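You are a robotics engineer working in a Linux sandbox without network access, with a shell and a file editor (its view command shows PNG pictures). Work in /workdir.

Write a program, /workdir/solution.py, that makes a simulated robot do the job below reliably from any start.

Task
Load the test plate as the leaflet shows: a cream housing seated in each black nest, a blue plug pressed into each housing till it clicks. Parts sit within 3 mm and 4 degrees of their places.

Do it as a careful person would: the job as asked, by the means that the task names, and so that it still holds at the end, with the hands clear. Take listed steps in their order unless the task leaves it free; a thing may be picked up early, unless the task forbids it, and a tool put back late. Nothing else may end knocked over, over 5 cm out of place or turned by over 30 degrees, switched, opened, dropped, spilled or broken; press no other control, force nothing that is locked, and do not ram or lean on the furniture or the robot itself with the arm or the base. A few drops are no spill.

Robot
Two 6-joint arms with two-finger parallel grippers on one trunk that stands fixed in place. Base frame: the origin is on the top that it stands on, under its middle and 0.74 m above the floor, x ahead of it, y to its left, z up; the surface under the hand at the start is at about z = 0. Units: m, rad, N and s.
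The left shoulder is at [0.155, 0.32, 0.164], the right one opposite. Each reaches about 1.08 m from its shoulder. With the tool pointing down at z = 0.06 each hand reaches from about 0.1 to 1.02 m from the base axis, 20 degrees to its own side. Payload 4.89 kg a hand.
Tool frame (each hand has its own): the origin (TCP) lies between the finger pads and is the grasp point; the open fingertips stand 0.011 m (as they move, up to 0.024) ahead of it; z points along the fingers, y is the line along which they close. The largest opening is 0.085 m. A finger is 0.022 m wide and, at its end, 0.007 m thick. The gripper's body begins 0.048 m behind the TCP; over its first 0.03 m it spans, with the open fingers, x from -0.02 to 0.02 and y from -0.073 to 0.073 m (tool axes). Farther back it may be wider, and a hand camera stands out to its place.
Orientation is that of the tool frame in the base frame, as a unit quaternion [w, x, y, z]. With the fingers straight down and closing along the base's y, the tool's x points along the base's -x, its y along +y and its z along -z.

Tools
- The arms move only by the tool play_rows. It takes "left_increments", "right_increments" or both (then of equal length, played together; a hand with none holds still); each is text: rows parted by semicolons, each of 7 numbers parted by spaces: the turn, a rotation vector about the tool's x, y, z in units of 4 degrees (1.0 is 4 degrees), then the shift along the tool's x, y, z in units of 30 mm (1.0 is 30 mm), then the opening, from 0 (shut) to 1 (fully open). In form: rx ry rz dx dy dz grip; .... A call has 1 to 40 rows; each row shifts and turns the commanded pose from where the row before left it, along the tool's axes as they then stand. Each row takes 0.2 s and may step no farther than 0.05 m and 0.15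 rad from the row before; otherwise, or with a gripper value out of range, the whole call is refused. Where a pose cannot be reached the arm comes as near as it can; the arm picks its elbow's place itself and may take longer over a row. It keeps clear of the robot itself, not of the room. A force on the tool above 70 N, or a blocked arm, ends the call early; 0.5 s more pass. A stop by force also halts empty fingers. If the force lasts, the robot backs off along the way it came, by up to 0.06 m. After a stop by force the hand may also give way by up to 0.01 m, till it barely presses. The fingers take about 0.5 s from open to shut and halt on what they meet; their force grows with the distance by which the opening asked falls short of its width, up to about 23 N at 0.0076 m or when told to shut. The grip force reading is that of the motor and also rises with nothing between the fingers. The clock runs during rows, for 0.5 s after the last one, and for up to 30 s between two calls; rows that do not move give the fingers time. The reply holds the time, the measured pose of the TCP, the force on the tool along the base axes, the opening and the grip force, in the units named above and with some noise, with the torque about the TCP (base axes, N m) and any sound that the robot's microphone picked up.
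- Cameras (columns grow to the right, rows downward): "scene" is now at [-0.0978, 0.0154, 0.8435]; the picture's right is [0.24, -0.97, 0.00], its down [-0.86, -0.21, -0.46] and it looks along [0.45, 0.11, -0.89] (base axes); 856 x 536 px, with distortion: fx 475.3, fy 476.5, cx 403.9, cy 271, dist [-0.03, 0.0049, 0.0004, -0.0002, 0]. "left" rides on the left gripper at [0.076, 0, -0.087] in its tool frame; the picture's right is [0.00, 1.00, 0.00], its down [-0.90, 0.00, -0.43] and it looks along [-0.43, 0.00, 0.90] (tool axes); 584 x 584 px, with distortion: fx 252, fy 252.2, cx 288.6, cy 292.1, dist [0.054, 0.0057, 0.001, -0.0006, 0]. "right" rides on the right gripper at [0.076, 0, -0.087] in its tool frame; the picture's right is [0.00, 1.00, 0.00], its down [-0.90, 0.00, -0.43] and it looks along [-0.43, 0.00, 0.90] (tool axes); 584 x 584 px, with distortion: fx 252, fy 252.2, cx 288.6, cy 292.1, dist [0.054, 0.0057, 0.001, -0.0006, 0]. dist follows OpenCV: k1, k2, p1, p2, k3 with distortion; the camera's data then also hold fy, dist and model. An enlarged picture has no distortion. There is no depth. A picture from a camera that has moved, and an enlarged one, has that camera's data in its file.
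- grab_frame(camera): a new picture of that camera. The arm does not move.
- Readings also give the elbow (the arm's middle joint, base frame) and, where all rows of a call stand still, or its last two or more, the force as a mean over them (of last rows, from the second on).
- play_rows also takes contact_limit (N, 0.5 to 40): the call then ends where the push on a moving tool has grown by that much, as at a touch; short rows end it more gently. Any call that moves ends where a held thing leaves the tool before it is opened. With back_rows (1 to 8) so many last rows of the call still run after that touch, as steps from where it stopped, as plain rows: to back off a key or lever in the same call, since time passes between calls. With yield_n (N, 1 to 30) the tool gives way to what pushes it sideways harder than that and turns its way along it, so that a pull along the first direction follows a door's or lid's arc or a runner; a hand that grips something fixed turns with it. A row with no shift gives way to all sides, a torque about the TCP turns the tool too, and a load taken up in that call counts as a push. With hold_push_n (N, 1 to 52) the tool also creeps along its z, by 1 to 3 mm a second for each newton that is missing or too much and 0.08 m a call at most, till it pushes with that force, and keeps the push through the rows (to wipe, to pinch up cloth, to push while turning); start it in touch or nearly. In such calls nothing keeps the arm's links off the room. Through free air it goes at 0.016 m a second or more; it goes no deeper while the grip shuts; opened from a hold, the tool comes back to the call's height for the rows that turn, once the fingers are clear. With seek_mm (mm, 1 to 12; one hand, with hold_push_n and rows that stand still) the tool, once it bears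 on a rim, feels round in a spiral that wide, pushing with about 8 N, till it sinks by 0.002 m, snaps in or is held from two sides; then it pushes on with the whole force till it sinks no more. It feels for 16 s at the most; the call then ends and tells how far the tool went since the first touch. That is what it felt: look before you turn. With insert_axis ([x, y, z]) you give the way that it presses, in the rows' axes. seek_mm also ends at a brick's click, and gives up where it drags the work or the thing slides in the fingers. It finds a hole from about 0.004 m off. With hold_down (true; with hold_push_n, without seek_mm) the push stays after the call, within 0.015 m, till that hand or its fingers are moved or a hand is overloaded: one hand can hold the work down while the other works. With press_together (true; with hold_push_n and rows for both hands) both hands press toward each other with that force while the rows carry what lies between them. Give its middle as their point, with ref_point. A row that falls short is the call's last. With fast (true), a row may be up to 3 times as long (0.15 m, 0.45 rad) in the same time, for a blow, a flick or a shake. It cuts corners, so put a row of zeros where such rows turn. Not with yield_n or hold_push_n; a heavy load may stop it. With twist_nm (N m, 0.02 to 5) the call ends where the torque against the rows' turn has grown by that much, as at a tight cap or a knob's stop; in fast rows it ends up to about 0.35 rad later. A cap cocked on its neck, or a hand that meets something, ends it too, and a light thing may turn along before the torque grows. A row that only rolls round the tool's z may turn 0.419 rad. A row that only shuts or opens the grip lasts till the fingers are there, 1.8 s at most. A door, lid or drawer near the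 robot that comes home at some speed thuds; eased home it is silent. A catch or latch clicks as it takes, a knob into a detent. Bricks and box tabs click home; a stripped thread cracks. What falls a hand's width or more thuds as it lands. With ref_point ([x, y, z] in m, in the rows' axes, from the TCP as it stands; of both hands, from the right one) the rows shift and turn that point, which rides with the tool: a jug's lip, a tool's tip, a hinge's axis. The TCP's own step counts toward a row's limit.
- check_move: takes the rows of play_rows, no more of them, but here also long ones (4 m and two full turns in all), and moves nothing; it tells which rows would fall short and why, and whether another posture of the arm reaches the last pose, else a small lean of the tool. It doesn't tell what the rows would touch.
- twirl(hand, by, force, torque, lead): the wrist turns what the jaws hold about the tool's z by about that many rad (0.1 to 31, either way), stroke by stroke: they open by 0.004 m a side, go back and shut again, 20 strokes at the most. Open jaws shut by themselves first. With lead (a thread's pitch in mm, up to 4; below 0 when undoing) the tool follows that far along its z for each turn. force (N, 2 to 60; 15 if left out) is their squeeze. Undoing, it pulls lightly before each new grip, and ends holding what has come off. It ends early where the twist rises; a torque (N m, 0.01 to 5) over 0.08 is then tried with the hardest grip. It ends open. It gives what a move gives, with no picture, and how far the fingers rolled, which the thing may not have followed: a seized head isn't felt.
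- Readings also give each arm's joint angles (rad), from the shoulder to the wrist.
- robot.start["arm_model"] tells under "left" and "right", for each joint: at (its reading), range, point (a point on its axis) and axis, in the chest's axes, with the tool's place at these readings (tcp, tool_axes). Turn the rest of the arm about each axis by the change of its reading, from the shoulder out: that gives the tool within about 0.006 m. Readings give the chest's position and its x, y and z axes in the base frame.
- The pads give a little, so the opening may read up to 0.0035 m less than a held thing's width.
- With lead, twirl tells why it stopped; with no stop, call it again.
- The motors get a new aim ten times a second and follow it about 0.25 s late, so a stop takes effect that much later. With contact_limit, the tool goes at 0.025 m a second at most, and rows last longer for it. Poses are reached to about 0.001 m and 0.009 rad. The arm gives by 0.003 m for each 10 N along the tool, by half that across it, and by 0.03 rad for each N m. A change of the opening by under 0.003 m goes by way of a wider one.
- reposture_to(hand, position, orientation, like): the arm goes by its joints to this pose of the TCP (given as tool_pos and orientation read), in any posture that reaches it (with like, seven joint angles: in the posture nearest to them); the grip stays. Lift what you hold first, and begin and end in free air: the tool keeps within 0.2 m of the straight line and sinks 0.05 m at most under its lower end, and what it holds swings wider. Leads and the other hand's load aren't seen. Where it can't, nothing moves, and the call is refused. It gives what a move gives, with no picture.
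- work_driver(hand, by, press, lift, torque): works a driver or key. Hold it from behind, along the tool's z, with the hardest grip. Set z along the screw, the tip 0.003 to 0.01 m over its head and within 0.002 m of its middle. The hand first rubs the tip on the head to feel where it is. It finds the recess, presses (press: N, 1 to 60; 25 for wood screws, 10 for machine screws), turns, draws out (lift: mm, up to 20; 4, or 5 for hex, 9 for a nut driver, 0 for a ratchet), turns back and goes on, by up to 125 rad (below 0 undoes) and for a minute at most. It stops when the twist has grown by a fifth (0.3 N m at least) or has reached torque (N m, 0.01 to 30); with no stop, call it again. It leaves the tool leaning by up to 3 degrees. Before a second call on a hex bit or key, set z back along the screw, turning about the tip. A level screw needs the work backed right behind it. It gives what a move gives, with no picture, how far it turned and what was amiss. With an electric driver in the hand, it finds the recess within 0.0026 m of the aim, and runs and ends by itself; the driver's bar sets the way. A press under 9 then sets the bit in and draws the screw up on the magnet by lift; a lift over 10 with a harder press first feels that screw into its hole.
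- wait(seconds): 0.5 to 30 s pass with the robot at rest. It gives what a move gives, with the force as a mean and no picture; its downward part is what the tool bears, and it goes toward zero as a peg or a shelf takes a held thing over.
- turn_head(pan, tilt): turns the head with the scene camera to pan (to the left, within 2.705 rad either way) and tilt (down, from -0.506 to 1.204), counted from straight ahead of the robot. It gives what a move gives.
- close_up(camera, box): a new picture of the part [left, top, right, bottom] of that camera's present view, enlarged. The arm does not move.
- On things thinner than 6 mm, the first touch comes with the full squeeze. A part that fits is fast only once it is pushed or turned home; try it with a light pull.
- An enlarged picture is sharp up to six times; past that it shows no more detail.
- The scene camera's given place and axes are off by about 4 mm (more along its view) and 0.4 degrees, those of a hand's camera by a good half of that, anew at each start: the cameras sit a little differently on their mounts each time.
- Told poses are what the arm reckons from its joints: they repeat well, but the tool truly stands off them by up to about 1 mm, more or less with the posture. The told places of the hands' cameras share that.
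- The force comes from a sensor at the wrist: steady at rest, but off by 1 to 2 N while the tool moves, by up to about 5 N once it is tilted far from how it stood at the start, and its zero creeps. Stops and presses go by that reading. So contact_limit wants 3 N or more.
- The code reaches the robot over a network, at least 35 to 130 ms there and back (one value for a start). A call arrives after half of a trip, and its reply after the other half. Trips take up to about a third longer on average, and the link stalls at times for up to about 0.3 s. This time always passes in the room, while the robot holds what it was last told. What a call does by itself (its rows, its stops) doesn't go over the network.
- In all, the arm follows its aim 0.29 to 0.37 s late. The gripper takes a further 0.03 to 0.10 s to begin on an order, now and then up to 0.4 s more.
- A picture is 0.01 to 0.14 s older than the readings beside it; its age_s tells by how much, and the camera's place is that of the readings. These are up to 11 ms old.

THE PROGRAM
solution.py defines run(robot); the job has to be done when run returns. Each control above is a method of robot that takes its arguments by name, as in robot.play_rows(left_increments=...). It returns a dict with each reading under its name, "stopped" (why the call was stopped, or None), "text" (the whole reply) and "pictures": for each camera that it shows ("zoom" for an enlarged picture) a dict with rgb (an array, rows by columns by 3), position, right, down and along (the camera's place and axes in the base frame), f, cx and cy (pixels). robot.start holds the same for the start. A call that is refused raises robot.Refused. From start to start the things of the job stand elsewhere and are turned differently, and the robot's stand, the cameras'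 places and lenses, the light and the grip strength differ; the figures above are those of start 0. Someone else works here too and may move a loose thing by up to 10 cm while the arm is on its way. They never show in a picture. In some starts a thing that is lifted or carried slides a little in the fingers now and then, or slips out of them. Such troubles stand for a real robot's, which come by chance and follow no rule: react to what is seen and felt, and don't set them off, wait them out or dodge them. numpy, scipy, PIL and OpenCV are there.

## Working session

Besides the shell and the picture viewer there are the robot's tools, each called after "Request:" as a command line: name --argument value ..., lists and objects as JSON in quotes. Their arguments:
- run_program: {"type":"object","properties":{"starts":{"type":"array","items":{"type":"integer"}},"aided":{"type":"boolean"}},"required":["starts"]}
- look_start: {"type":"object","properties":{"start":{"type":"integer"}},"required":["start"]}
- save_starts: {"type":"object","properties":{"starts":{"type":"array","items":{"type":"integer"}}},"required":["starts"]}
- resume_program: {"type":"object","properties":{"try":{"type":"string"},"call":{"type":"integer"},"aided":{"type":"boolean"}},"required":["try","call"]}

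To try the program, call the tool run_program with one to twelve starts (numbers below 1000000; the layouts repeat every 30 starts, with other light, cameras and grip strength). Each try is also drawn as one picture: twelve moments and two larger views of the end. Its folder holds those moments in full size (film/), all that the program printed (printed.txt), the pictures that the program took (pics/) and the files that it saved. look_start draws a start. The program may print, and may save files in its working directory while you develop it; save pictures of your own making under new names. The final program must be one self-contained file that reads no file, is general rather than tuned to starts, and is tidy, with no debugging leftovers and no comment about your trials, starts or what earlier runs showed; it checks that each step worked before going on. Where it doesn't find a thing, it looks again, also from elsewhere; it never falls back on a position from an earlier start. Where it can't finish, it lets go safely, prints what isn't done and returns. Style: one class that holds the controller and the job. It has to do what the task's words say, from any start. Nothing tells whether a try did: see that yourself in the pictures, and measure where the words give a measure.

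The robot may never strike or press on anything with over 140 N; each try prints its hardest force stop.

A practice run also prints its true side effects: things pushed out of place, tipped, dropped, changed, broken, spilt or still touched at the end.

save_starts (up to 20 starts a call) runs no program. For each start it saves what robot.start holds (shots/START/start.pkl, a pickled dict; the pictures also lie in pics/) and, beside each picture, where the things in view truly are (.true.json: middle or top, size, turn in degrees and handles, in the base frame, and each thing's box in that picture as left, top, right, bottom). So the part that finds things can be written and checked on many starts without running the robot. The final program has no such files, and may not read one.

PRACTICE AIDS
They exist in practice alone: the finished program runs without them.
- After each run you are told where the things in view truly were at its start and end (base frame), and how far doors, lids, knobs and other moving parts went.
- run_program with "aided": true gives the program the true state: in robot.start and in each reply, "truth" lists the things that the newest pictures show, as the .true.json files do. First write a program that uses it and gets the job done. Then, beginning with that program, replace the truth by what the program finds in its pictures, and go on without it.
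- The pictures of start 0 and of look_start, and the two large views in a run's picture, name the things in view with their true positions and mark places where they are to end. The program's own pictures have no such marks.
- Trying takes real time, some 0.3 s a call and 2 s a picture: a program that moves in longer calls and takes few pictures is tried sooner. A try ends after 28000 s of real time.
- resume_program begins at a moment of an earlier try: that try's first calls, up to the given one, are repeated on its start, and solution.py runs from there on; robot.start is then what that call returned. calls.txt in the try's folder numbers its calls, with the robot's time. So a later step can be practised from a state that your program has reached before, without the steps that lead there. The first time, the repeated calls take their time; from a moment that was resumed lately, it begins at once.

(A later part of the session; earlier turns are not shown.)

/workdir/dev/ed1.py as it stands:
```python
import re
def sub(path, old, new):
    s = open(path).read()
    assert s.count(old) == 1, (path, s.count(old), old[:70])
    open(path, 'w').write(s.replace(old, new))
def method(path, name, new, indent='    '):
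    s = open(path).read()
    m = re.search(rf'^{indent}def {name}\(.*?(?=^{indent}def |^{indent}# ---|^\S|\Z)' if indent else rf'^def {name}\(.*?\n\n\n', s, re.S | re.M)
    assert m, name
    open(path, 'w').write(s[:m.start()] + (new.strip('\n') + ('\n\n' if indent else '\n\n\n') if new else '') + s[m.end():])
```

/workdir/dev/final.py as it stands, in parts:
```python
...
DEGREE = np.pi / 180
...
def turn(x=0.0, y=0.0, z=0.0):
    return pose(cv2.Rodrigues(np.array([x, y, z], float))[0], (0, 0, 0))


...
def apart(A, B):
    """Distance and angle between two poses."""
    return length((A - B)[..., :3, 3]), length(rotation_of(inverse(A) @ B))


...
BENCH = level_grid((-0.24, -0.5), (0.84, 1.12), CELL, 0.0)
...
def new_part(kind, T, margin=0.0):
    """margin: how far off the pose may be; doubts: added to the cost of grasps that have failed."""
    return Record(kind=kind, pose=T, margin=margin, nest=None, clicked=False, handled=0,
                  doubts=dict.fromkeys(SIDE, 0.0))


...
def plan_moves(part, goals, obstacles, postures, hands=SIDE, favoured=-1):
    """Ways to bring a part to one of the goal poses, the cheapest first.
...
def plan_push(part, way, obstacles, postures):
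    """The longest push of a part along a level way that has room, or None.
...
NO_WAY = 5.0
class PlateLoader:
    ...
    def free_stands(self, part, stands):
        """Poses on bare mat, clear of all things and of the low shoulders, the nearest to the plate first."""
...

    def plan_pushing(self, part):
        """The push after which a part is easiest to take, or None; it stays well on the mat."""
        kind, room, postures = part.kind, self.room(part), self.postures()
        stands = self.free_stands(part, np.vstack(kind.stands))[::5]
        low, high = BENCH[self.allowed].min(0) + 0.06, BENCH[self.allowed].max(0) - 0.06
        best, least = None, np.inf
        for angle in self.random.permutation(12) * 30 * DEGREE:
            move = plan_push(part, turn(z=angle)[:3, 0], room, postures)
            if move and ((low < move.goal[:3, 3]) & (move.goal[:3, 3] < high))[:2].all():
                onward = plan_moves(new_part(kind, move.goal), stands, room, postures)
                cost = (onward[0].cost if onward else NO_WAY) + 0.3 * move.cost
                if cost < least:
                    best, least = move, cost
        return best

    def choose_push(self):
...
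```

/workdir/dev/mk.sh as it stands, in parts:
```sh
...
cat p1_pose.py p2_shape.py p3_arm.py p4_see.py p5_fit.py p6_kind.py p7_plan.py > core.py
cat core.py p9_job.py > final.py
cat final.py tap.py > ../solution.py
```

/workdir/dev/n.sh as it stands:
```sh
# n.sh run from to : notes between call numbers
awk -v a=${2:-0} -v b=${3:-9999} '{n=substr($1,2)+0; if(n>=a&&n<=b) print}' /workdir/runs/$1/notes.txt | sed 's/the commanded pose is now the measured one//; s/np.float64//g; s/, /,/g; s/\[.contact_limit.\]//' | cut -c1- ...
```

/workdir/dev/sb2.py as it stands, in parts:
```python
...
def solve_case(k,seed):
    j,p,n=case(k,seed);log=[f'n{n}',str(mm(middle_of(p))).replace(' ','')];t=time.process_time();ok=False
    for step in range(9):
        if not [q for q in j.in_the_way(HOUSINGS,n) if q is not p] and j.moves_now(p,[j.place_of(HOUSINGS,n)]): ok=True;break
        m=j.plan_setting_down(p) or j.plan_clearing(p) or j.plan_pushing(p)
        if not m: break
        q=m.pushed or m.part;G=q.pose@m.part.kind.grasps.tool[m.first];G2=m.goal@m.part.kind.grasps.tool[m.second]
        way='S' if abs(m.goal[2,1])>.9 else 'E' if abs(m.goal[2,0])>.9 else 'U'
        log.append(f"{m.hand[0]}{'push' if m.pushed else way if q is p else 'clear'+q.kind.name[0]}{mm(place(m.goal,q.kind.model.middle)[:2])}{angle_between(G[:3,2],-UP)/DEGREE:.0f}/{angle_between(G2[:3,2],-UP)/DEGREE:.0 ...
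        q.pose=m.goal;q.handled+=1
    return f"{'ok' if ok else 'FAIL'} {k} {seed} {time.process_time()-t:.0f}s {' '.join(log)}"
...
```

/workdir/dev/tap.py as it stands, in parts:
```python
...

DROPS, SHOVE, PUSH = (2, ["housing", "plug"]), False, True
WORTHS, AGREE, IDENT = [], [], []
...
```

```bash
cd /workdir && sh dev/n.sh 039_start108 176 290 170; cd runs; grep -h -A8 -E "MOVE .* housing .* g1[01][0-9] " 03[2-4]*/notes.txt | grep -E "MOVE .* g1[01][0-9] |grip|PLAY|RECOVER|held" | cut -c1-150 | head -70
```

```text
[176 t524] again plug[195.0,-51.8,14.0] y-0.2 t0.0 | err[0.0,-0.8,1.0] y9.0 t0 ([0.56],[]) ([0.87],[])
[176 t524] NO MOVE
[176 t524] PUSH left housing[219.5,319.6,46.0] y64.8 t85.9 | err[-0.5,0.6,1.0] y65.0 t87 by [-69.3,-40.0,0.0] lean 37
[177 t541]   grip 0.0
[185 t564] again housing[163.8,282.5,32.1] y88.6 t88.0 | err[3.8,0.5,3.1] y88.0 t114 ([0.14],[0.36,0.36,0.21])
[185 t564] MOVE left housing [216.0,281.3] > None [652.2,380.0] cost 3.48 lean 32 g112 9.1s
[189 t583] again housing[164.7,282.5,33.4] y88.4 t92.2 | err[4.7,0.5,4.4] y88.0 t114 ([0.28],[0.33,0.33,0.33])
[191 t594]   stop left [-2.2,-21.9,35.3] [-1.4,-1.3,-2.1] [] 
[191 t594] RECOVER RuntimeError: the hand doesn't get down to the housing
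[193 t598] MOVE left housing [216.8,281.0] > None [596.9,376.9] cost 3.42 lean 47 g107 11.4s
[197 t614] again housing[162.8,273.8,30.1] y96.7 t110.7 | err[0.8,-0.2,1.1] y97.0 t113 ([0.27],[0.27,0.27,0.22])
[200 t623] again housing[162.2,275.9,28.1] y97.5 t112.6 | err[0.2,1.9,-0.9] y97.0 t113 ([0.39],[0.27,0.27,0.21])
[203 t637]   grip 0.0203
[207 t648] held housing[569.8,331.7,114.5] y-40.8 t90.9 | err[1.8,-1.3,-1.5] y-41.0 t91 0.57 moved [-9.7,2.0,7.1] [ -0.3 -11.2   0.9]
[209 t656]   stop left [0.1,0.6,4.3] [2.4,2.5,2.9] [] 
[213 t661] again housing[556.5,338.8,73.2] y152.6 t89.9 | err[0.5,-0.2,-0.8] y-134.0 t90 ([0.37],[0.37,0.37,0.24])
[213 t661] MOVE left housing [594.0,375.1] > None [560.0,440.0] cost 3.81 lean 30 g104 4.1s
[217 t678] again housing[555.7,339.0,73.1] y-164.6 t89.5 | err[-0.3,0.0,-0.9] y-134.0 t90 ([0.48],[])
[220 t688]   grip 0.052
[222 t692] PLAY the housing has slipped out [526.6,400.2,174.6] [-0.1,-0.2,0.4]
[222 t692] RECOVER RuntimeError: the housing has slipped out
[231 t703] identify [0.44]
[231 t703] found housing[564.3,390.3,72.8] y128.9 t90.0 | err[-0.7,-0.7,-1.2] y-139.0 t90
[234 t711] again housing[563.2,390.9,74.1] y-178.6 t89.7 | err[-1.8,-0.1,0.1] y-139.0 t90 ([0.49],[])
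[234 t711] PUSH left housing[563.2,390.9,74.1] y-178.6 t89.7 | err[-1.8,-0.1,0.1] y-139.0 t90 by [-40.0,-69.3,0.0] lean 20
[235 t730]   grip 0.0
[243 t750] again housing[526.7,325.7,73.7] y165.9 t89.8 | err[-1.3,-0.3,-0.3] y-128.0 t90 ([0.54],[])
[243 t750] MOVE left housing [560.0,366.0] > None [560.0,440.0] cost 3.63 lean 30 g104 4.3s
[247 t761] again housing[527.3,325.8,73.2] y-162.2 t89.3 | err[-0.7,-0.2,-0.8] y-128.0 t90 ([0.47],[])
[250 t770]   grip 0.052
[254 t778] held housing[560.2,424.8,106.1] y-89.4 t0.4 | err[0.2,-1.2,-0.9] y-89.0 t0 0.73 moved [-0.4,0.0,1.0] [ 0.2  0.3 -0.4]
[256 t787]   stop left [0.1,-0.1,5.3] [2.9,2.2,4.0] [] 
[260 t792] again housing[560.3,439.7,51.9] y-90.0 t1.2 | err[0.3,-1.3,-0.1] y-90.0 t0 ([0.49],[])
[260 t792] MOVE left housing [561.2,439.0] > 2 [333.5,4.8] cost 0.21 lean 1 g4 2.7s
[263 t801] again housing[560.0,439.7,51.3] y-90.1 t0.5 | err[-0.0,-1.3,-0.7] y-90.0 t0 ([0.55],[])
[266 t810]   grip 0.0489
[270 t821] held housing[320.2,4.7,133.6] y179.7 t0.1 | err[-0.8,-0.3,-1.4] y-180.0 t0 0.77 moved [-1.0,-0.5,3.2] [0.1 0.2 0.3]
[270 t821] plate [354.5,114.0] -0.19 [0.84]
[273 t830]   stop left [0.0,-0.1,2.8] [0.0,0.9,1.0] [] 
[277 t835] plate [354.1,114.2] -0.2 [0.63]
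[277 t835] place housing[331.3,4.2,83.2] y179.9 t0.0 | err[-1.7,-0.8,0.2] y-180.0 t0 0.51 0.98
[277 t835] MOVE left plug [107.7,1.4] > 1 [339.2,114.6] cost 1.03 lean 22 g381 8.1s
[282 t854] again plug[109.6,0.6,14.8] y-0.5 t4.8 | err[1.6,-1.4,1.8] y-40.0 t0 ([0.55],[]) ([0.8],[])
[286 t857] again plug[109.6,1.3,14.9] y-0.4 t5.6 | err[1.6,-0.7,1.9] y-40.0 t0 ([0.53],[]) ([0.8],[])
[289 t865]   grip 0.0179
[40 t102] MOVE left housing [199.9, 250.7] > None [116.9, 63.1] cost 2.93 lean 45 g107 18.7s
[48 t148]   grip 0.0205
[52 t156] held housing[82.4, 97.8, 114.0] y-43.6 t91.4 | err[-0.6, -1.2, 0.0] y-53.0 t91 0.64 moved [-1.6, 2.5, -0.5] [-0.8  0.1  1.3]
[58 t168] MOVE left housing [115.1, 65.4] > None [80.0, 100.0] cost 3.89 lean 30 g104 10.1s
[65 t202]   grip 0.052
[69 t210] held housing[69.0, 110.2, 107.2] y134.9 t0.9 | err[-1.0, 0.2, -0.8] y135.0 t1 0.74 moved [0.3, -0.5, 0.8] [-0.4  0.4 -0. ]
[81 t248]   grip 0.0488
[24 t64] MOVE left housing [115.9, 656.8] > 0 [334.8, 525.1] cost 0.78 lean 10 g118 6.5s
[32 t92]   grip 0.0486
[36 t99] held housing[320.4, 525.9, 132.8] y-179.4 t1.0 | err[-0.6, -0.1, -1.2] y-179.0 t1 0.68 moved [-0.4, 0.3, 4.8] [-0.2  1.1 -0.1]
[49 t134] MOVE left housing [130.9, 671.5] > 0 [337.4, 623.9] cost 0.69 lean 12 g118 7.6s
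[56 t170]   grip 0.0488
[60 t176] held housing[322.1, 623.5, 136.3] y179.4 t0.3 | err[-0.9, -0.5, -0.7] y180.0 t0 0.74 moved [-0.2, 0.2, 1.5] [-0.   0.2  0.2]
[29 t98] MOVE right housing [192.3, 333.0] > 0 [334.8, 224.9] cost 1.00 lean 11 g119 8.6s
[37 t128]   grip 0.0492
[41 t134] held housing[318.4, 224.3, 136.6] y179.5 t0.9 | err[-0.6, 0.3, -0.4] y180.0 t1 0.76 moved [0.8, 0.2, 1.6] [0.1 0.8 0.1]
[40 t140] MOVE left housing [227.6, 657.5] > 0 [285.4, 472.4] cost 0.86 lean 13 g118 10.7s
[46 t170]   grip 0.0497
[50 t178] held housing[272.0, 470.9, 134.5] y179.5 t3.8 | err[-0.0, -1.1, -0.5] y179.0 t4 0.72 moved [-6.6, -0.5, 2.3] [-0.5 -3.6  0.1]
[40 t121] MOVE left housing [91.3, 662.9] > 0 [284.7, 474.5] cost 0.77 lean 14 g118 5.7s
[46 t143]   grip 0.049
[49 t150] PLAY the housing has slipped out [254.1, 515.6, 146.3] [-0.7, 0.3, 0.0]
[49 t150] RECOVER RuntimeError: the housing has slipped out
[61 t176] MOVE left housing [249.1, 588.2] > None [436.9, 756.9] cost 3.20 lean 31 g112 4.8s
[68 t195]   grip 0.0202
[72 t204] held housing[401.5, 720.4, 114.7] y64.6 t90.7 | err[1.5, -2.6, 0.7] y-47.0 t90 0.6 moved [-1.8, 1.5, 0.2] [-0.6  0.1  0.4]
[78 t216] MOVE left housing [435.0, 755.4] > None [80.0, 120.0] cost 3.62 lean 30 g104 7.7s
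[85 t245]   grip 0.0526
[89 t258] held housing[66.3, 118.3, 104.4] y-179.1 t0.6 | err[-1.7, 0.3, -1.6] y-179.0 t1 0.77 moved [-0.8, -0.2, 1.1] [ 0.3  0.1 -0.7]
[95 t271] MOVE left housing [479.2, 180.7] > 0 [284.7, 474.5] cost 0.73 lean 15 g118 8.0s
[101 t294]   grip 0.049
[105 t304] held housing[270.3, 474.9, 136.9] y-179.8 t1.1 | err[0.3, -0.1, -1.1] y-180.0 t0 0.78 moved [-0.8, 0.8, 0.7] [-0.4 -0.5 -0.1]
[32 t137] MOVE left housing [157.4, 644.9] > 0 [287.0, 475.6] cost 0.75 lean 15 g118 6.5s
[40 t163]   grip 0.0496
[44 t170] held housing[272.4, 474.9, 134.5] y179.4 t1.6 | err[-0.6, -0.1, -0.5] y179.0 t2 0.75 moved [-2.9, 0.2, 2.3] [-0.9 -1.7  0.1]
[26 t81] MOVE left housing [171.2, 634.7] > 0 [336.5, 524.3] cost 1.03 lean 9 g118 8.7s
[33 t105]   grip 0.0491
[36 t113] PLAY the housing has slipped out [271.8, 575.0, 143.8] [-0.2, 0.5, 0.4]
[36 t113] RECOVER RuntimeError: the housing has slipped out
[53 t151] MOVE left housing [187.0, 579.6] > None [20.0, 832.2] cost 2.95 lean 23 g112 5.8s
[61 t191]   grip 0.02
[65 t200] held housing[20.2, 781.8, 115.6] y91.4 t90.4 | err[1.2, 0.8, -0.4] y4.0 t90 0.64 moved [-1.0, 1.7, -0.2] [-0.3 -0.7  0.2]
[71 t212] MOVE left housing [21.1, 831.7] > None [560.0, 720.0] cost 3.92 lean 30 g104 10.9s
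[78 t242]   grip 0.0521
[82 t253] held housing[560.4, 702.2, 107.1] y-90.0 t0.4 | err[0.4, -0.8, -0.9] y-90.0 t1 0.77 moved [-0.8, -0.2, 1.3] [-0.   0.1 -0.2]
[94 t290]   grip 0.0489
[84 t243] MOVE left housing [616.2, 185.3] > None [107.8, 140.0] cost 3.31 lean 46 g106 14.4s
[91 t285]   grip 0.0204
[95 t296] held housing[160.3, 138.2, 110.6] y58.5 t89.4 | err[1.3, 1.2, -0.4] y109.0 t90 0.75 moved [-2.7, -0.5, 0.2] [-0.2  1.1 -0.3]
[101 t307] MOVE left housing [109.5, 139.7] > 1 [334.8, 415.9] cost 3.67 lean 60 g110 6.5s
[108 t337]   grip 0.0491
[112 t346] held housing[321.1, 416.2, 136.5] y180.0 t5.2 | err[0.1, 0.2, 0.5] y180.0 t5 0.7 moved [-5.8, -0.6, -1.5] [ 0.4 -5.2  0. ]
[73 t287] MOVE right housing [166.0, 223.7] > 1 [334.0, 63.5] cost 1.74 lean 23 g119 7.6s
[81 t325]   grip 0.0493
[85 t336] held housing[317.8, 63.4, 137.7] y179.7 t0.9 | err[-1.2, 0.4, -0.3] y180.0 t1 0.77 moved [-0.7, 0.4, 1.7] [-0.7 -0.6  0.3]
[80 t227] MOVE left housing [367.1, 71.9] > None [60.0, -120.0] cost 3.95 lean 36 g104 6.0s
[84 t254] RECOVER RuntimeError: the housing can't be taken as planned
[93 t303]   grip 0.02
[97 t314] held housing[538.8, 440.6, 115.1] y-10.3 t90.1 | err[-0.2, -4.4, -0.9] y91.0 t92 0.54 moved [0.0, 0.0, 0.0] [ 0. -0.  0.]
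[110 t337] MOVE left housing [573.6, 475.8] > None [60.0, -120.0] cost 3.50 lean 29 g104 6.0s
[117 t361]   grip 0.052
[122 t375] held housing[42.6, -119.7, 103.3] y179.6 t0.7 | err[0.6, 0.3, -0.7] y180.0 t1 0.73 moved [-1.7, -0.7, 3.6] [ 0.2 -0.5  0.5]
[135 t415]   grip 0.0488
[21 t63] MOVE left housing [106.8, 637.3] > None [440.0, 580.0] cost 0.89 lean 15 g118 13.9s
[30 t100]   grip 0.0491
[34 t108] held housing[439.8, 565.4, 106.9] y-90.2 t0.8 | err[0.8, 0.4, -0.1] y-90.0 t1 0.75 moved [-0.6, -0.0, 0.2] [-0.1 -0.4  0.3]
[40 t121] MOVE left housing [199.8, 652.0] > 0 [283.7, 473.6] cost 0.78 lean 15 g118 9.4s
[46 t144]   grip 0.0488
[49 t152] PLAY the housing has slipped out [225.4, 537.5, 167.9] [-0.3, 0.6, -0.6]
[49 t152] RECOVER RuntimeError: the housing has slipped out
```

```bash
cd /workdir/dev && cat > e50.py <<'EOF'
exec(open('ed1.py').read())
method('p9_job.py','plan_pushing','''    def plan_pushing(self, part):
        """The push after which a part is easiest to take, else the one that leads to free mat; or None."""
        kind, room, postures = part.kind, self.room(part), self.postures()
        stands = self.free_stands(part, np.vstack(kind.stands))[::5]
        low, high = BENCH[self.allowed].min(0) + 0.06, BENCH[self.allowed].max(0) - 0.06

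        def cost(move):
            onward = plan_moves(new_part(kind, move.goal), stands, room, postures)
            astray = min((apart(stand, move.goal)[0] for stand in stands), default=0)
            return (onward[0].cost if onward else NO_WAY + 10 * astray) + 0.3 * move.cost

        moves = [plan_push(part, turn(z=angle)[:3, 0], room, postures) for angle in np.arange(12) * 30 * DEGREE]
        moves = [move for move in moves if move and ((low < move.goal[:3, 3]) & (move.goal[:3, 3] < high))[:2].all()]
        return min(moves, key=lambda move: cost(move) + 0.3 * self.random.random(), default=None)
''')
sub('tap.py','DROPS, SHOVE, PUSH = (2, ["housing", "plug"]), False, True','DROPS, SHOVE, PUSH = None, False, False')
EOF
python e50.py && sh mk.sh && python lint.py | tail -2; rm -f a.log b.log; (timeout 500 python sb2.py final.py a.log 0:1 6,22,27,28,29 &) ; timeout 500 python sb2.py final.py b.log 1:2 4,6,10,15,22; sleep 20; cat a.log b.log | cut -c1-200
```

```text
no doc: ['__init__']
0 long 0
ok 6 0 31s n0 [381,721,26] lpush[381,801]6/6 lE[140,780]45/45 lU[540,160]60/30
FAIL 22 0 82s n1 [161,645,26] lpush[131,697]20/20 lpush[91,628]37/37 lpush[51,628]37/37
ok 27 0 18s n2 [453,346,26] lS[140,60]0/0 lE[180,-100]45/45
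FAIL 28 0 13s n1 [313,527,56]
ok 29 0 30s n2 [332,760,26] lS[20,820]15/15 lS[20,860]15/15 lE[140,700]45/45 lU[80,860]30/60
ok 4 1 32s n0 [200,591,26] lpush[200,671]20/20 lS[-20,140]0/0 lE[120,120]45/45 lU[0,120]30/60
ok 6 1 39s n0 [301,548,56] lpush[301,468]6/6 lE[80,780]45/45 lU[100,720]30/60
FAIL 10 1 28s n0 [443,372,26] rpush[443,452]6/6
FAIL 15 1 23s n2 [504,688,26] lpush[556,718]20/20 lpush[591,738]20/20
FAIL 22 1 76s n1 [195,526,38] lpush[115,526]20/20 lpush[80,506]20/20 lpush[60,472]37/37
```

```bash
cd /workdir/dev && cat p1_pose.py p3_arm.py p4_see.py
```

```text
"""Loads the test plate: a housing into each nest, then a plug into each housing."""
import itertools
from contextlib import suppress
from types import SimpleNamespace as Record

import cv2
import numpy as np
from scipy import ndimage
from scipy.optimize import linear_sum_assignment
from scipy.sparse import csr_matrix
from scipy.sparse.csgraph import dijkstra
from scipy.spatial import ConvexHull
from scipy.spatial.distance import cdist
from scipy.spatial.transform import Rotation

MM = 0.001
DEGREE = np.pi / 180
AHEAD, LEFT, UP = np.eye(3)


# ---------------------------------------------------------------- poses

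def length(v):
    return np.linalg.norm(v, axis=-1)


def unit(v):
    return np.asarray(v, float) / np.maximum(length(v), 1e-12)[..., None]


def count_near(spot, others, distance):
    return sum(length((spot - other)[:2]) < distance for other in others)


def wrap(angle):
    return (angle + np.pi) % (2 * np.pi) - np.pi


def pose(rotation, position):
    T = np.tile(np.eye(4), np.shape(position)[:-1] + (1, 1))
    T[..., :3, :3], T[..., :3, 3] = rotation, position
    return T


def shift(x=0.0, y=0.0, z=0.0):
    return pose(np.eye(3), (x, y, z))


def turn(x=0.0, y=0.0, z=0.0):
    return pose(cv2.Rodrigues(np.array([x, y, z], float))[0], (0, 0, 0))


def inverse(T):
    return np.linalg.inv(T)


def place(T, points):
    return np.asarray(points, float) @ T[:3, :3].T + T[:3, 3]


def rotation_of(T):
    return Rotation.from_matrix(T[..., :3, :3]).as_rotvec()


def angle_between(a, b):
    return np.arccos(np.clip((a * b).sum(-1), -1, 1))


def turn_about(point, rotation):
    return shift(*point) @ turn(*rotation) @ shift(*-point)


def apart(A, B):
    """Distance and angle between two poses."""
    return length((A - B)[..., :3, 3]), length(rotation_of(inverse(A) @ B))


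def spun_like(T, other):
    """The pose with T's place and z axis that is turned least from the other pose."""
    about = np.cross(other[:3, 2], T[:3, 2])
    return pose((turn(*unit(about) * angle_between(other[:3, 2], T[:3, 2])) @ other)[:3, :3], T[:3, 3])


def straight(A, B, step):
    """Poses on the straight way from A (left out) to B."""
    distance, angle = apart(A, B)
    count = int(max(distance / step, angle / (3 * step))) + 1
    about = rotation_of(inverse(A) @ B)
    return [pose((A @ turn(*about * s))[:3, :3], A[:3, 3] + s * (B - A)[:3, 3])
            for s in np.arange(1, count + 1) / count]


# ---------------------------------------------------------------- arms

SIDE = {"left": -1, "right": 1}
OTHER = {"left": "right", "right": "left"}
JOINT_LOW = np.array([-2.9, -1.6, 0.25, -1.1, 0.4, -3.02])
JOINT_HIGH = np.array([2.9, 1.9, 2.83, 4.7, 2.74, 3.02])
UPPER_ARM, FOREARM, OFFSET, WRIST, HAND = 0.425, 0.392, 0.134, 0.1, 0.242
# Limbs: base, shoulder, upper arm, elbow, forearm and the three parts of the wrist.
LIMB_RADII = np.array([0.06, 0.06, 0.05, 0.055, 0.04, 0.04, 0.04, 0.04])
LIMB_HULLS = np.array([0.075, 0.061, 0.081, 0.07, 0.06, 0.056, 0.056, 0.056])
# Where the balls of each limb's hull sit along it; the forearm's hull juts out past the wrist.
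LIMB_BALLS = np.array([(limb, s) for limb, count in enumerate((0, 4, 10, 3, 10, 4, 4, 3))
                       for s in np.linspace(0, 1.06 if limb == 4 else 1, count)])
WIDEST = 0.085
DOWN = turn(y=np.pi)
CAMERA = shift(0.076, 0, -0.087) @ turn(y=-25.5 * DEGREE) @ turn(z=np.pi / 2)


def shoulder_of(hand):
    return np.array([0.06, -0.42 * SIDE[hand], 0.164])


def forward(hand, joints):
    """Tool poses and the ends of the limbs for a table of joint angles."""
    side, shoulder = SIDE[hand], shoulder_of(hand)
    q = np.atleast_2d(joints).T[..., None]
    out = AHEAD * np.cos(q[0]) + LEFT * np.sin(side * q[0])
    aside = side * np.cross(UP, out)
    upper, fore, raised = (out * np.sin(a) + UP * np.cos(a) for a in (q[1], q[1] + q[2], q[1] + q[2] - q[3]))
    link = side * np.cross(aside, raised)
    elbow = shoulder + UPPER_ARM * upper
    cuff = elbow + FOREARM * fore + 0.007 * aside
    knee = cuff + (OFFSET - 0.007) * aside
    wrist = knee + WRIST * link
    z = aside * np.cos(q[4]) - raised * np.sin(q[4])
    x = -link * np.cos(q[5]) - np.cross(z, link) * np.sin(side * q[5])
    limbs = np.stack(np.broadcast_arrays(
        shoulder - 0.164 * UP, shoulder + 0.02 * UP,
        shoulder + 0.038 * aside, shoulder + 0.15 * aside,
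        shoulder + 0.138 * aside - 0.009 * upper, shoulder + 0.138 * aside + 0.4 * upper,
        elbow + 0.027 * aside, elbow + 0.147 * aside,
        elbow + 0.007 * aside, cuff,
        cuff - 0.02 * aside, cuff + 0.12 * aside,
        knee - 0.01 * link, knee + 0.11 * link,
        wrist - 0.02 * z, wrist + 0.06 * z), 1)
    return pose(np.stack([x, np.cross(z, x), z], -1), wrist + HAND * z), limbs.reshape(-1, 8, 2, 3)


def solve(hand, tools):
    """Joint angles (elbow up) for a table of tool poses; NaN where a pose is too far or too near."""
    side = SIDE[hand]
    x, _, z, tcp = np.reshape(tools, (-1, 4, 4))[:, :3].transpose(2, 0, 1)
    wrist = tcp - HAND * z - shoulder_of(hand)
    with np.errstate(invalid="ignore", divide="ignore"):
        swing = side * np.arctan2(wrist[:, 1], wrist[:, 0]) - np.arcsin(OFFSET / length(wrist[:, :2]))
        out = AHEAD * np.cos(swing)[:, None] + LEFT * np.sin(side * swing)[:, None]
        aside = side * np.cross(UP, out)
        link = side * unit(np.cross(z, aside))
        knee = wrist - WRIST * link
        reach, height = (knee * out).sum(1), knee[:, 2]
        bend = np.arccos((reach ** 2 + height ** 2 - UPPER_ARM ** 2 - FOREARM ** 2) / (2 * UPPER_ARM * FOREARM))
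    lift = np.arctan2(reach, height) - np.arctan2(FOREARM * np.sin(bend), UPPER_ARM + FOREARM * np.cos(bend))
    pitch = np.arctan2(-link[:, 2], (link * out).sum(1))
    roll = side * np.arctan2(-(x * np.cross(z, link)).sum(1), -(x * link).sum(1))
    return np.stack([wrap(swing), lift, bend, wrap(lift + bend - pitch - 1.8) + 1.8,
                     angle_between(aside, z), roll], 1)


def hanging(hand, swing, reach, height, roll=0.0):
    """Joint angles with the tool straight down, so far out from the shoulder and so high."""
    side = SIDE[hand]
    tool = (shift(*shoulder_of(hand)[:2]) @ turn(z=side * swing)
            @ shift(reach, side * OFFSET, height) @ turn(z=roll) @ DOWN)
    return solve(hand, tool)[0]


def fingertip(opening):
    """How far the fingertips stand ahead of the TCP; they swing forward as they close."""
    return np.sqrt(0.0575 ** 2 - (opening / 2 - 0.0057) ** 2) - 0.033


def gripper_balls(opening):
    """Balls (x, y, z, radius) that fill the gripper and its camera, in the tool frame."""
    half, tip = opening / MM / 2, fingertip(opening) / MM
    knuckle, crank = np.array([half + 24, tip - 48]), np.array([54 + 0.28 * half, -76 + 0.2 * half])
    finger = [(x, half + 3.6, tip - 3.6, 3.8) for x in (-7.5, 0, 7.5)]
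    finger += [(x, half + 5.8, tip - back, 6) for x in (-5.5, 5.5) for back in (11, 20, 29)]
    finger += [(x, half + 14, tip - 38, 8) for x in (-6, 6)]
    finger += [(x, *knuckle + s * (crank - knuckle), 8.5) for x in (-6, 6) for s in np.linspace(0, 1, 4)]
    finger += [(x, half * s + 8, (tip - 37) * s - 60 * (1 - s), 7.5) for x in (-12, 12) for s in (0.5, 0.85)]
    body = [(0, y, -68, 21) for y in (-26, 0, 26)] + [(0, 0, z, 40) for z in (-108, -135, -165)]
    body += [(81, 0, -98, 22), (58, 0, -115, 18)] + [(-44, y, z, 19) for y in (-8, 8) for z in (-94, -110)]
    return np.vstack([finger, np.multiply(finger, (1, -1, 1, 1)), body]) * MM


def rod(a, b, radius):
    """Obstacle: a round bar from a to b."""
    way = unit(np.subtract(b, a))
    across = unit(np.cross(way, (0.36, 0.48, 0.8)))
    return Record(pose=pose(np.c_[way, across, np.cross(way, across)], a), radius=radius,
                  boxes=np.array([[(0, 0, 0), (length(np.subtract(b, a)), 0, 0)]]))


def solid(boxes, where=np.eye(4), margin=0.0):
    """Obstacle: boxes (low corner, high corner) in a frame."""
    return Record(pose=where, radius=margin, boxes=np.array(boxes, float))


TRUNK = [rod((0, 0, 0), (0, 0, 0.09), 0.052), rod((-0.035, 0, 0.17), (-0.11, 0, 0.86), 0.04),
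         rod((-0.11, 0, 0.8), (-0.11, 0, 0.9), 0.09), solid([[(-0.09, -0.032, 0.1), (0.068, 0.032, 0.18)]])]
ROOMY = 0.03


def room_gaps(centres, radii, obstacles):
    """Gap between each ball and the nearest obstacle, up to ROOMY."""
    flat, sizes = centres.reshape(-1, 3), np.broadcast_to(radii, centres.shape[:-1]).ravel()
    gaps = np.full(len(flat), ROOMY)
    for obstacle in obstacles:
        local = (flat - obstacle.pose[:3, 3]) @ obstacle.pose[:3, :3]
        low, high = obstacle.boxes[:, 0], obstacle.boxes[:, 1]
        outside = np.maximum(low.min(0) - local, local - high.max(0))
        near = np.flatnonzero((outside < (sizes + obstacle.radius + ROOMY)[:, None]).all(1))
        outside = np.maximum(low - local[near, None], local[near, None] - high)
        distance = length(np.maximum(outside, 0)) + np.minimum(outside.max(2), 0)
        gaps[near] = np.minimum(gaps[near], distance.min(1) - sizes[near] - obstacle.radius)
    return gaps.reshape(centres.shape[:-1])


def limb_gaps(centres, radii, limbs, which):
    """Least gap between the balls and some limbs of the same arm, for each posture."""
    start, way = limbs[:, which, 0], limbs[:, which, 1] - limbs[:, which, 0]
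    offset = centres[:, :, None] - start[:, None]
    along = np.clip(np.einsum("nbkc,nkc->nbk", offset, way) / (way * way).sum(-1)[:, None], 0, 1)
    distance = length(offset - along[..., None] * way[:, None])
    return (distance - LIMB_RADII[which] - radii[:, None]).min((1, 2))


def clearance(hand, joints, balls, obstacles):
    """Least gap to the room and to the arm itself for each posture; -1 where it can't be taken.

    The balls ride with the tool; each posture may have a table of its own.
    """
    joints = np.atleast_2d(joints)
    balls = np.broadcast_to(balls, (len(joints), *balls.shape[-2:]))
    gaps = np.full(len(joints), -1.0)
    valid = np.flatnonzero(((joints > JOINT_LOW) & (joints < JOINT_HIGH)).all(1))
    limb, share = LIMB_BALLS[:, 0].astype(int), LIMB_BALLS[:, 1:]
    for first in range(0, len(valid), 200):
        rows = valid[first:first + 200]
        tools, limbs = forward(hand, joints[rows])
        held = balls[rows, :, :3] @ tools[:, :3, :3].transpose(0, 2, 1) + tools[:, None, :3, 3]
        radii = balls[rows[0], :, 3]
        arm = limbs[:, limb, 0] * (1 - share) + limbs[:, limb, 1] * share
        gaps[rows] = np.min([
            room_gaps(held, radii, obstacles).min(1),
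            2 * room_gaps(arm, LIMB_HULLS[limb], obstacles).min(1),
            limb_gaps(held, radii, limbs, [0, 1, 2, 4]) - 0.025,
            limb_gaps(arm[:, limb > 4], LIMB_RADII[limb[limb > 4]], limbs, [0, 1, 2]) - 0.036,
            length(limbs[:, 7, 0, :2] - shoulder_of(hand)[:2]) - OFFSET - 0.01], 0)
    return gaps


def free_swings(hand, swing, obstacles):
    """How far the arm's first joint can turn each way before the low end of the upper arm meets something."""
    ends = []
    for limit in (JOINT_LOW[0], JOINT_HIGH[0]):
        swings = np.linspace(swing, limit, 300)
        gaps = room_gaps(forward(hand, np.c_[swings, np.zeros((300, 5))])[1][:, 2, 0], LIMB_HULLS[2], obstacles)
        blocked = np.flatnonzero(gaps < min(gaps[0] - 0.2 * MM, 4 * MM))
        ends.append(swings[max(blocked[0] - 1, 0)] if len(blocked) else limit)
    return ends


def arm_rods(hand, joints, spare=0.0):
    """An arm as obstacles for the other one."""
    (tool,), (limbs,) = forward(hand, joints)
    radii = LIMB_RADII + np.where(np.arange(8) < 2, 0.02, 0.035) + spare
    return [rod(*ends, radius) for ends, radius in zip(limbs, radii)] + [
        rod(*place(tool, [(0, 0, -0.03), (0, 0, -0.13)]), 0.12 + spare)]


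def sweep(start, end, step):
    """Joint angles on the straight way from start (left out) to end."""
    return np.linspace(start, end, int(np.abs(end - start).max() / step) + 2)[1:]


def cheapest_way(nodes, costs, needs, gaps_of):
    """The numbers of the postures on the cheapest free way from the first to the last, or None.

    A leg is tested only when the cheapest way uses it; needs is the gap wanted at each posture.
    """
    free = set()
    for _ in range(80):
        total, before = dijkstra(csr_matrix(costs), directed=False, indices=len(nodes) - 1, return_predecessors=True)
        if np.isinf(total[0]):
            break
        way = [0]
        while way[-1] != len(nodes) - 1:
            way.append(before[way[-1]])
        for a, b in set(zip(way, way[1:])) - free:
            postures = sweep(nodes[a], nodes[b], 0.025)
            if (gaps_of(postures) < np.linspace(needs[a], needs[b], len(postures) + 1)[1:]).any():
                costs[a, b] = costs[b, a] = 0
            else:
                free.add((a, b))
        if free.issuperset(zip(way, way[1:])):
            return way
    return None


def route(hand, start, goal, gaps_of, height_cost, random):
    """A free way between two postures as a table of postures, or None; way points are drawn round the direct way."""
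    if gaps_of(goal)[0] < -0.01:
        return None
    tools = forward(hand, [start, goal])[0]
    exits = [T for tool in tools for z in (0.015, 0.03, 0.05, 0.08, 0.11, 0.15, 0.2)
             for T in (shift(z=z) @ tool, tool @ shift(z=-z),
                       *(turn_about(shoulder_of(hand), way * z * UP) @ tool for way in (-2.5, 2.5)))]
    for count, scatter, wanted in ((0, 0, 0.015), (500, 0.06, 0.015), (1200, 0.08, 0.007), (1800, 0.16, 0.005)):
        share = random.uniform(-0.1, 1.1, (count, 1)) + random.normal(0, 0.2, (count, 6)) * (0, 0, 0, 0, 0, 1)
        drawn = start + np.clip(share, 0, 1) * (goal - start)
        drawn[:, 5] += random.normal(0, 3 * scatter, count)
        drawn = forward(hand, drawn)[0]
        drawn[:, :2, 3] += random.normal(0, scatter, (count, 2))
        drawn[:, 2, 3] = tools[:, 2, 3].min() + random.random(count) ** 2 * (np.ptp(tools[:, 2, 3]) + 0.25)
        nodes = np.vstack([start, solve(hand, [*exits, *drawn] if count else []), goal])
        gaps = gaps_of(nodes)
        least = np.r_[np.repeat(gaps[[0, -1]], len(exits) // 2), [wanted] * count] if count else []
        keep = np.r_[True, gaps[1:-1] >= np.minimum(least, wanted), True]
        nodes, needs = nodes[keep], np.minimum(gaps[keep] - 2 * MM, wanted)
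        spots = forward(hand, nodes)[0][:, :3, 3]
        spans = cdist(spots, spots) + 0.1 * cdist(nodes, nodes)
        costs = (spans + 0.02) * np.exp(height_cost * (spots[:, None, 2] + spots[:, 2]) / 2)
        near = spans <= np.sort(spans, axis=1)[:, :16].max(1, keepdims=True)
        way = cheapest_way(nodes, costs * (near | near.T), needs, gaps_of)
        if way:
            return nodes[way][cheapest_way(nodes[way], costs[np.ix_(way, way)], needs[way], gaps_of) or slice(None)]
    return None


# ---------------------------------------------------------------- pictures

MAT = np.array([-0.2, -0.1, 4.9])


def hues(rgb):
    """Red and blue against green, and brightness, each as a logarithm."""
    tones = np.log(cv2.GaussianBlur(rgb.astype(np.float32), (0, 0), 0.7) + 8)
    return np.dstack([tones[..., 0] - tones[..., 1], tones[..., 2] - tones[..., 1], tones[..., 1]])


def mat_colour(rgb):
    """The green mat's hue and brightness in a picture; None if it shows too little mat."""
    pixels = hues(rgb).reshape(-1, 3)
    mat = ((pixels > (-0.35, -0.25, 4.3)) & (pixels < (-0.09, 0.04, 5.45))).all(1)
    return np.median(pixels[mat], axis=0) if mat.mean() > 0.04 else None


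def ramp(values, zero, one):
    return np.clip((values - zero) / (one - zero), 0, 1).astype(np.float32)


def make_view(picture, mat):
    """A picture with its camera and its colour maps; clear is 1 where nothing is in the way.

    Where the picture is burnt out it tells no colour. The tones bring out edges in shade and in glare.
    """
    rgb = picture["rgb"]
    burnt, smooth = rgb.min(2) > 240, cv2.GaussianBlur(rgb.astype(np.float32), (0, 0), 0.8)
    red, blue, light = np.moveaxis(hues(rgb) - np.float32([*(mat[:2] - MAT[:2]), 0]), 2, 0)
    lit, grey = ramp(light, 3.2, 3.8), ramp(np.hypot(red, blue), 0.16, 0.09)
    yellow = -blue / np.interp(light, (4.2, 5.2, 5.42, 5.52), (0.27, 0.2, 0.15, 0.08))
    cream = ramp(yellow, 0.3, 0.7) * ramp(blue, -0.52, -0.4) * ramp(np.abs(red - 0.04), 0.17, 0.1) * lit
    colours = {"cream": np.where(burnt, np.float32(0.6), cream),
               "blue": ramp(blue, 0.18, 0.36) * ramp(red, -0.05, -0.18),
               "mat": ramp(red, -0.07, -0.14) * ramp(blue, 0.12, 0.03) * lit,
               "black": ramp(light - mat[2], 0.15, -0.15) * grey,
               "white": ramp(light - mat[2], -0.1, 0.2) * grey}
    clear = np.zeros(light.shape, np.float32)
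    clear[3:-3, 3:-3] = 1
    axes = Rotation.from_matrix(np.c_[picture["right"], picture["down"], picture["along"]]).as_matrix()
    return Record(eye=np.array(picture["position"]), axes=axes, dist=picture.get("dist"),
                  focal=np.array([picture["f"], picture.get("fy", picture["f"])]),
                  centre=np.array([picture["cx"], picture["cy"]]), colours=colours, clear=clear, things=[],
                  burnt=burnt, tones=np.log(smooth + 30) - np.log(275 - smooth) / 4)


def project(view, points):
    """Pixels of points (base frame) and their depths."""
    local = (points - view.eye) @ view.axes
    depth = np.maximum(local[..., 2:], 1e-3)
    flat = np.clip(local[..., :2] / depth, -3, 3)
    if view.dist is not None:
        k1, k2, p1, p2, _ = view.dist
        x, y = flat[..., :1], flat[..., 1:]
        r2 = np.minimum(x * x + y * y, 4)
        flat = flat * (1 + k1 * r2 + k2 * r2 * r2) + np.concatenate(
            [2 * p1 * x * y + p2 * (r2 + 2 * x * x), p1 * (r2 + 2 * y * y) + 2 * p2 * x * y], -1)
    return flat * view.focal + view.centre, depth[..., 0]


def sample(image, pixels):
    """Picture values at a table of pixels; zero outside the picture."""
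    return cv2.remap(image, np.clip(pixels, -9, 9999).astype(np.float32), None, cv2.INTER_LINEAR)


def fill(image, pixels, value):
    cv2.fillConvexPoly(image, cv2.convexHull(np.int32(pixels * 8)), value, cv2.LINE_8, 3)


def masked(view, solids):
    """The view without what some convex solids (tables of points) cover."""
    view = Record(**{**vars(view), "clear": view.clear.copy()})
    for points in solids:
        pixels, depth = project(view, points)
        if (depth > 0.01).sum() > 2:
            fill(view.clear, pixels[depth > 0.01], 0)
    return view


def among(view, things):
    """The view with the things known to be in it: pairs of a convex solid and the colours that it shows."""
    return Record(**{**vars(view), "things": things})


def uncovered(view, point, colour="none"):
    """The view without the things that stand before a point, and without those that show a colour."""
    distance = length(point - view.eye) - 0.015
    return masked(view, [points for points, colours in view.things
                         if colour in colours or length(points.mean(0) - view.eye) < distance])


def solids_of(model, T):
    return [place(T, points) for points in model.corners]


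def robot_solids(hand, tool, opening):
    """The arm and its gripper as convex solids that hide things in a picture."""
    ball = unit([p for p in block(*[(-1, 0, 1)] * 3) if any(p)])
    half, tip = opening / MM / 2, fingertip(opening) / MM
    pad = block((-11.5, 11.5), (half - 0.3, half + 8), (tip - 1, tip - 38))
    pad += block((-8, 8), (half, half + 8), (tip + 1.5,))
    link = block((-20, 20), (half, half + 33), (tip - 43, tip - 54))
    parts = [pad + block((-8, 8), (half + 15,), (tip - 12, tip - 38)),
             link + block((-14, 14), (half + 3, half + 16), (tip - 32,)),
             link + block((-22, 22), (4, 76), (-62, -90))]
    parts = [np.multiply(part, (1, side, 1)) for part in parts for side in (1, -1)]
    parts.append(block((-21, 21), (-40, 40), (-55, -80)) + turned(2, (0, 0), (-72, 39), (-95, 40)))
    limbs = forward(hand, solve(hand, tool))[1][0]
    return [place(tool, np.multiply(part, MM)) for part in parts] + [
        (np.linspace(a, b, 4)[:, None] + 1.25 * radius * ball).reshape(-1, 3)
        for (a, b), radius in zip(limbs, LIMB_RADII)]
```

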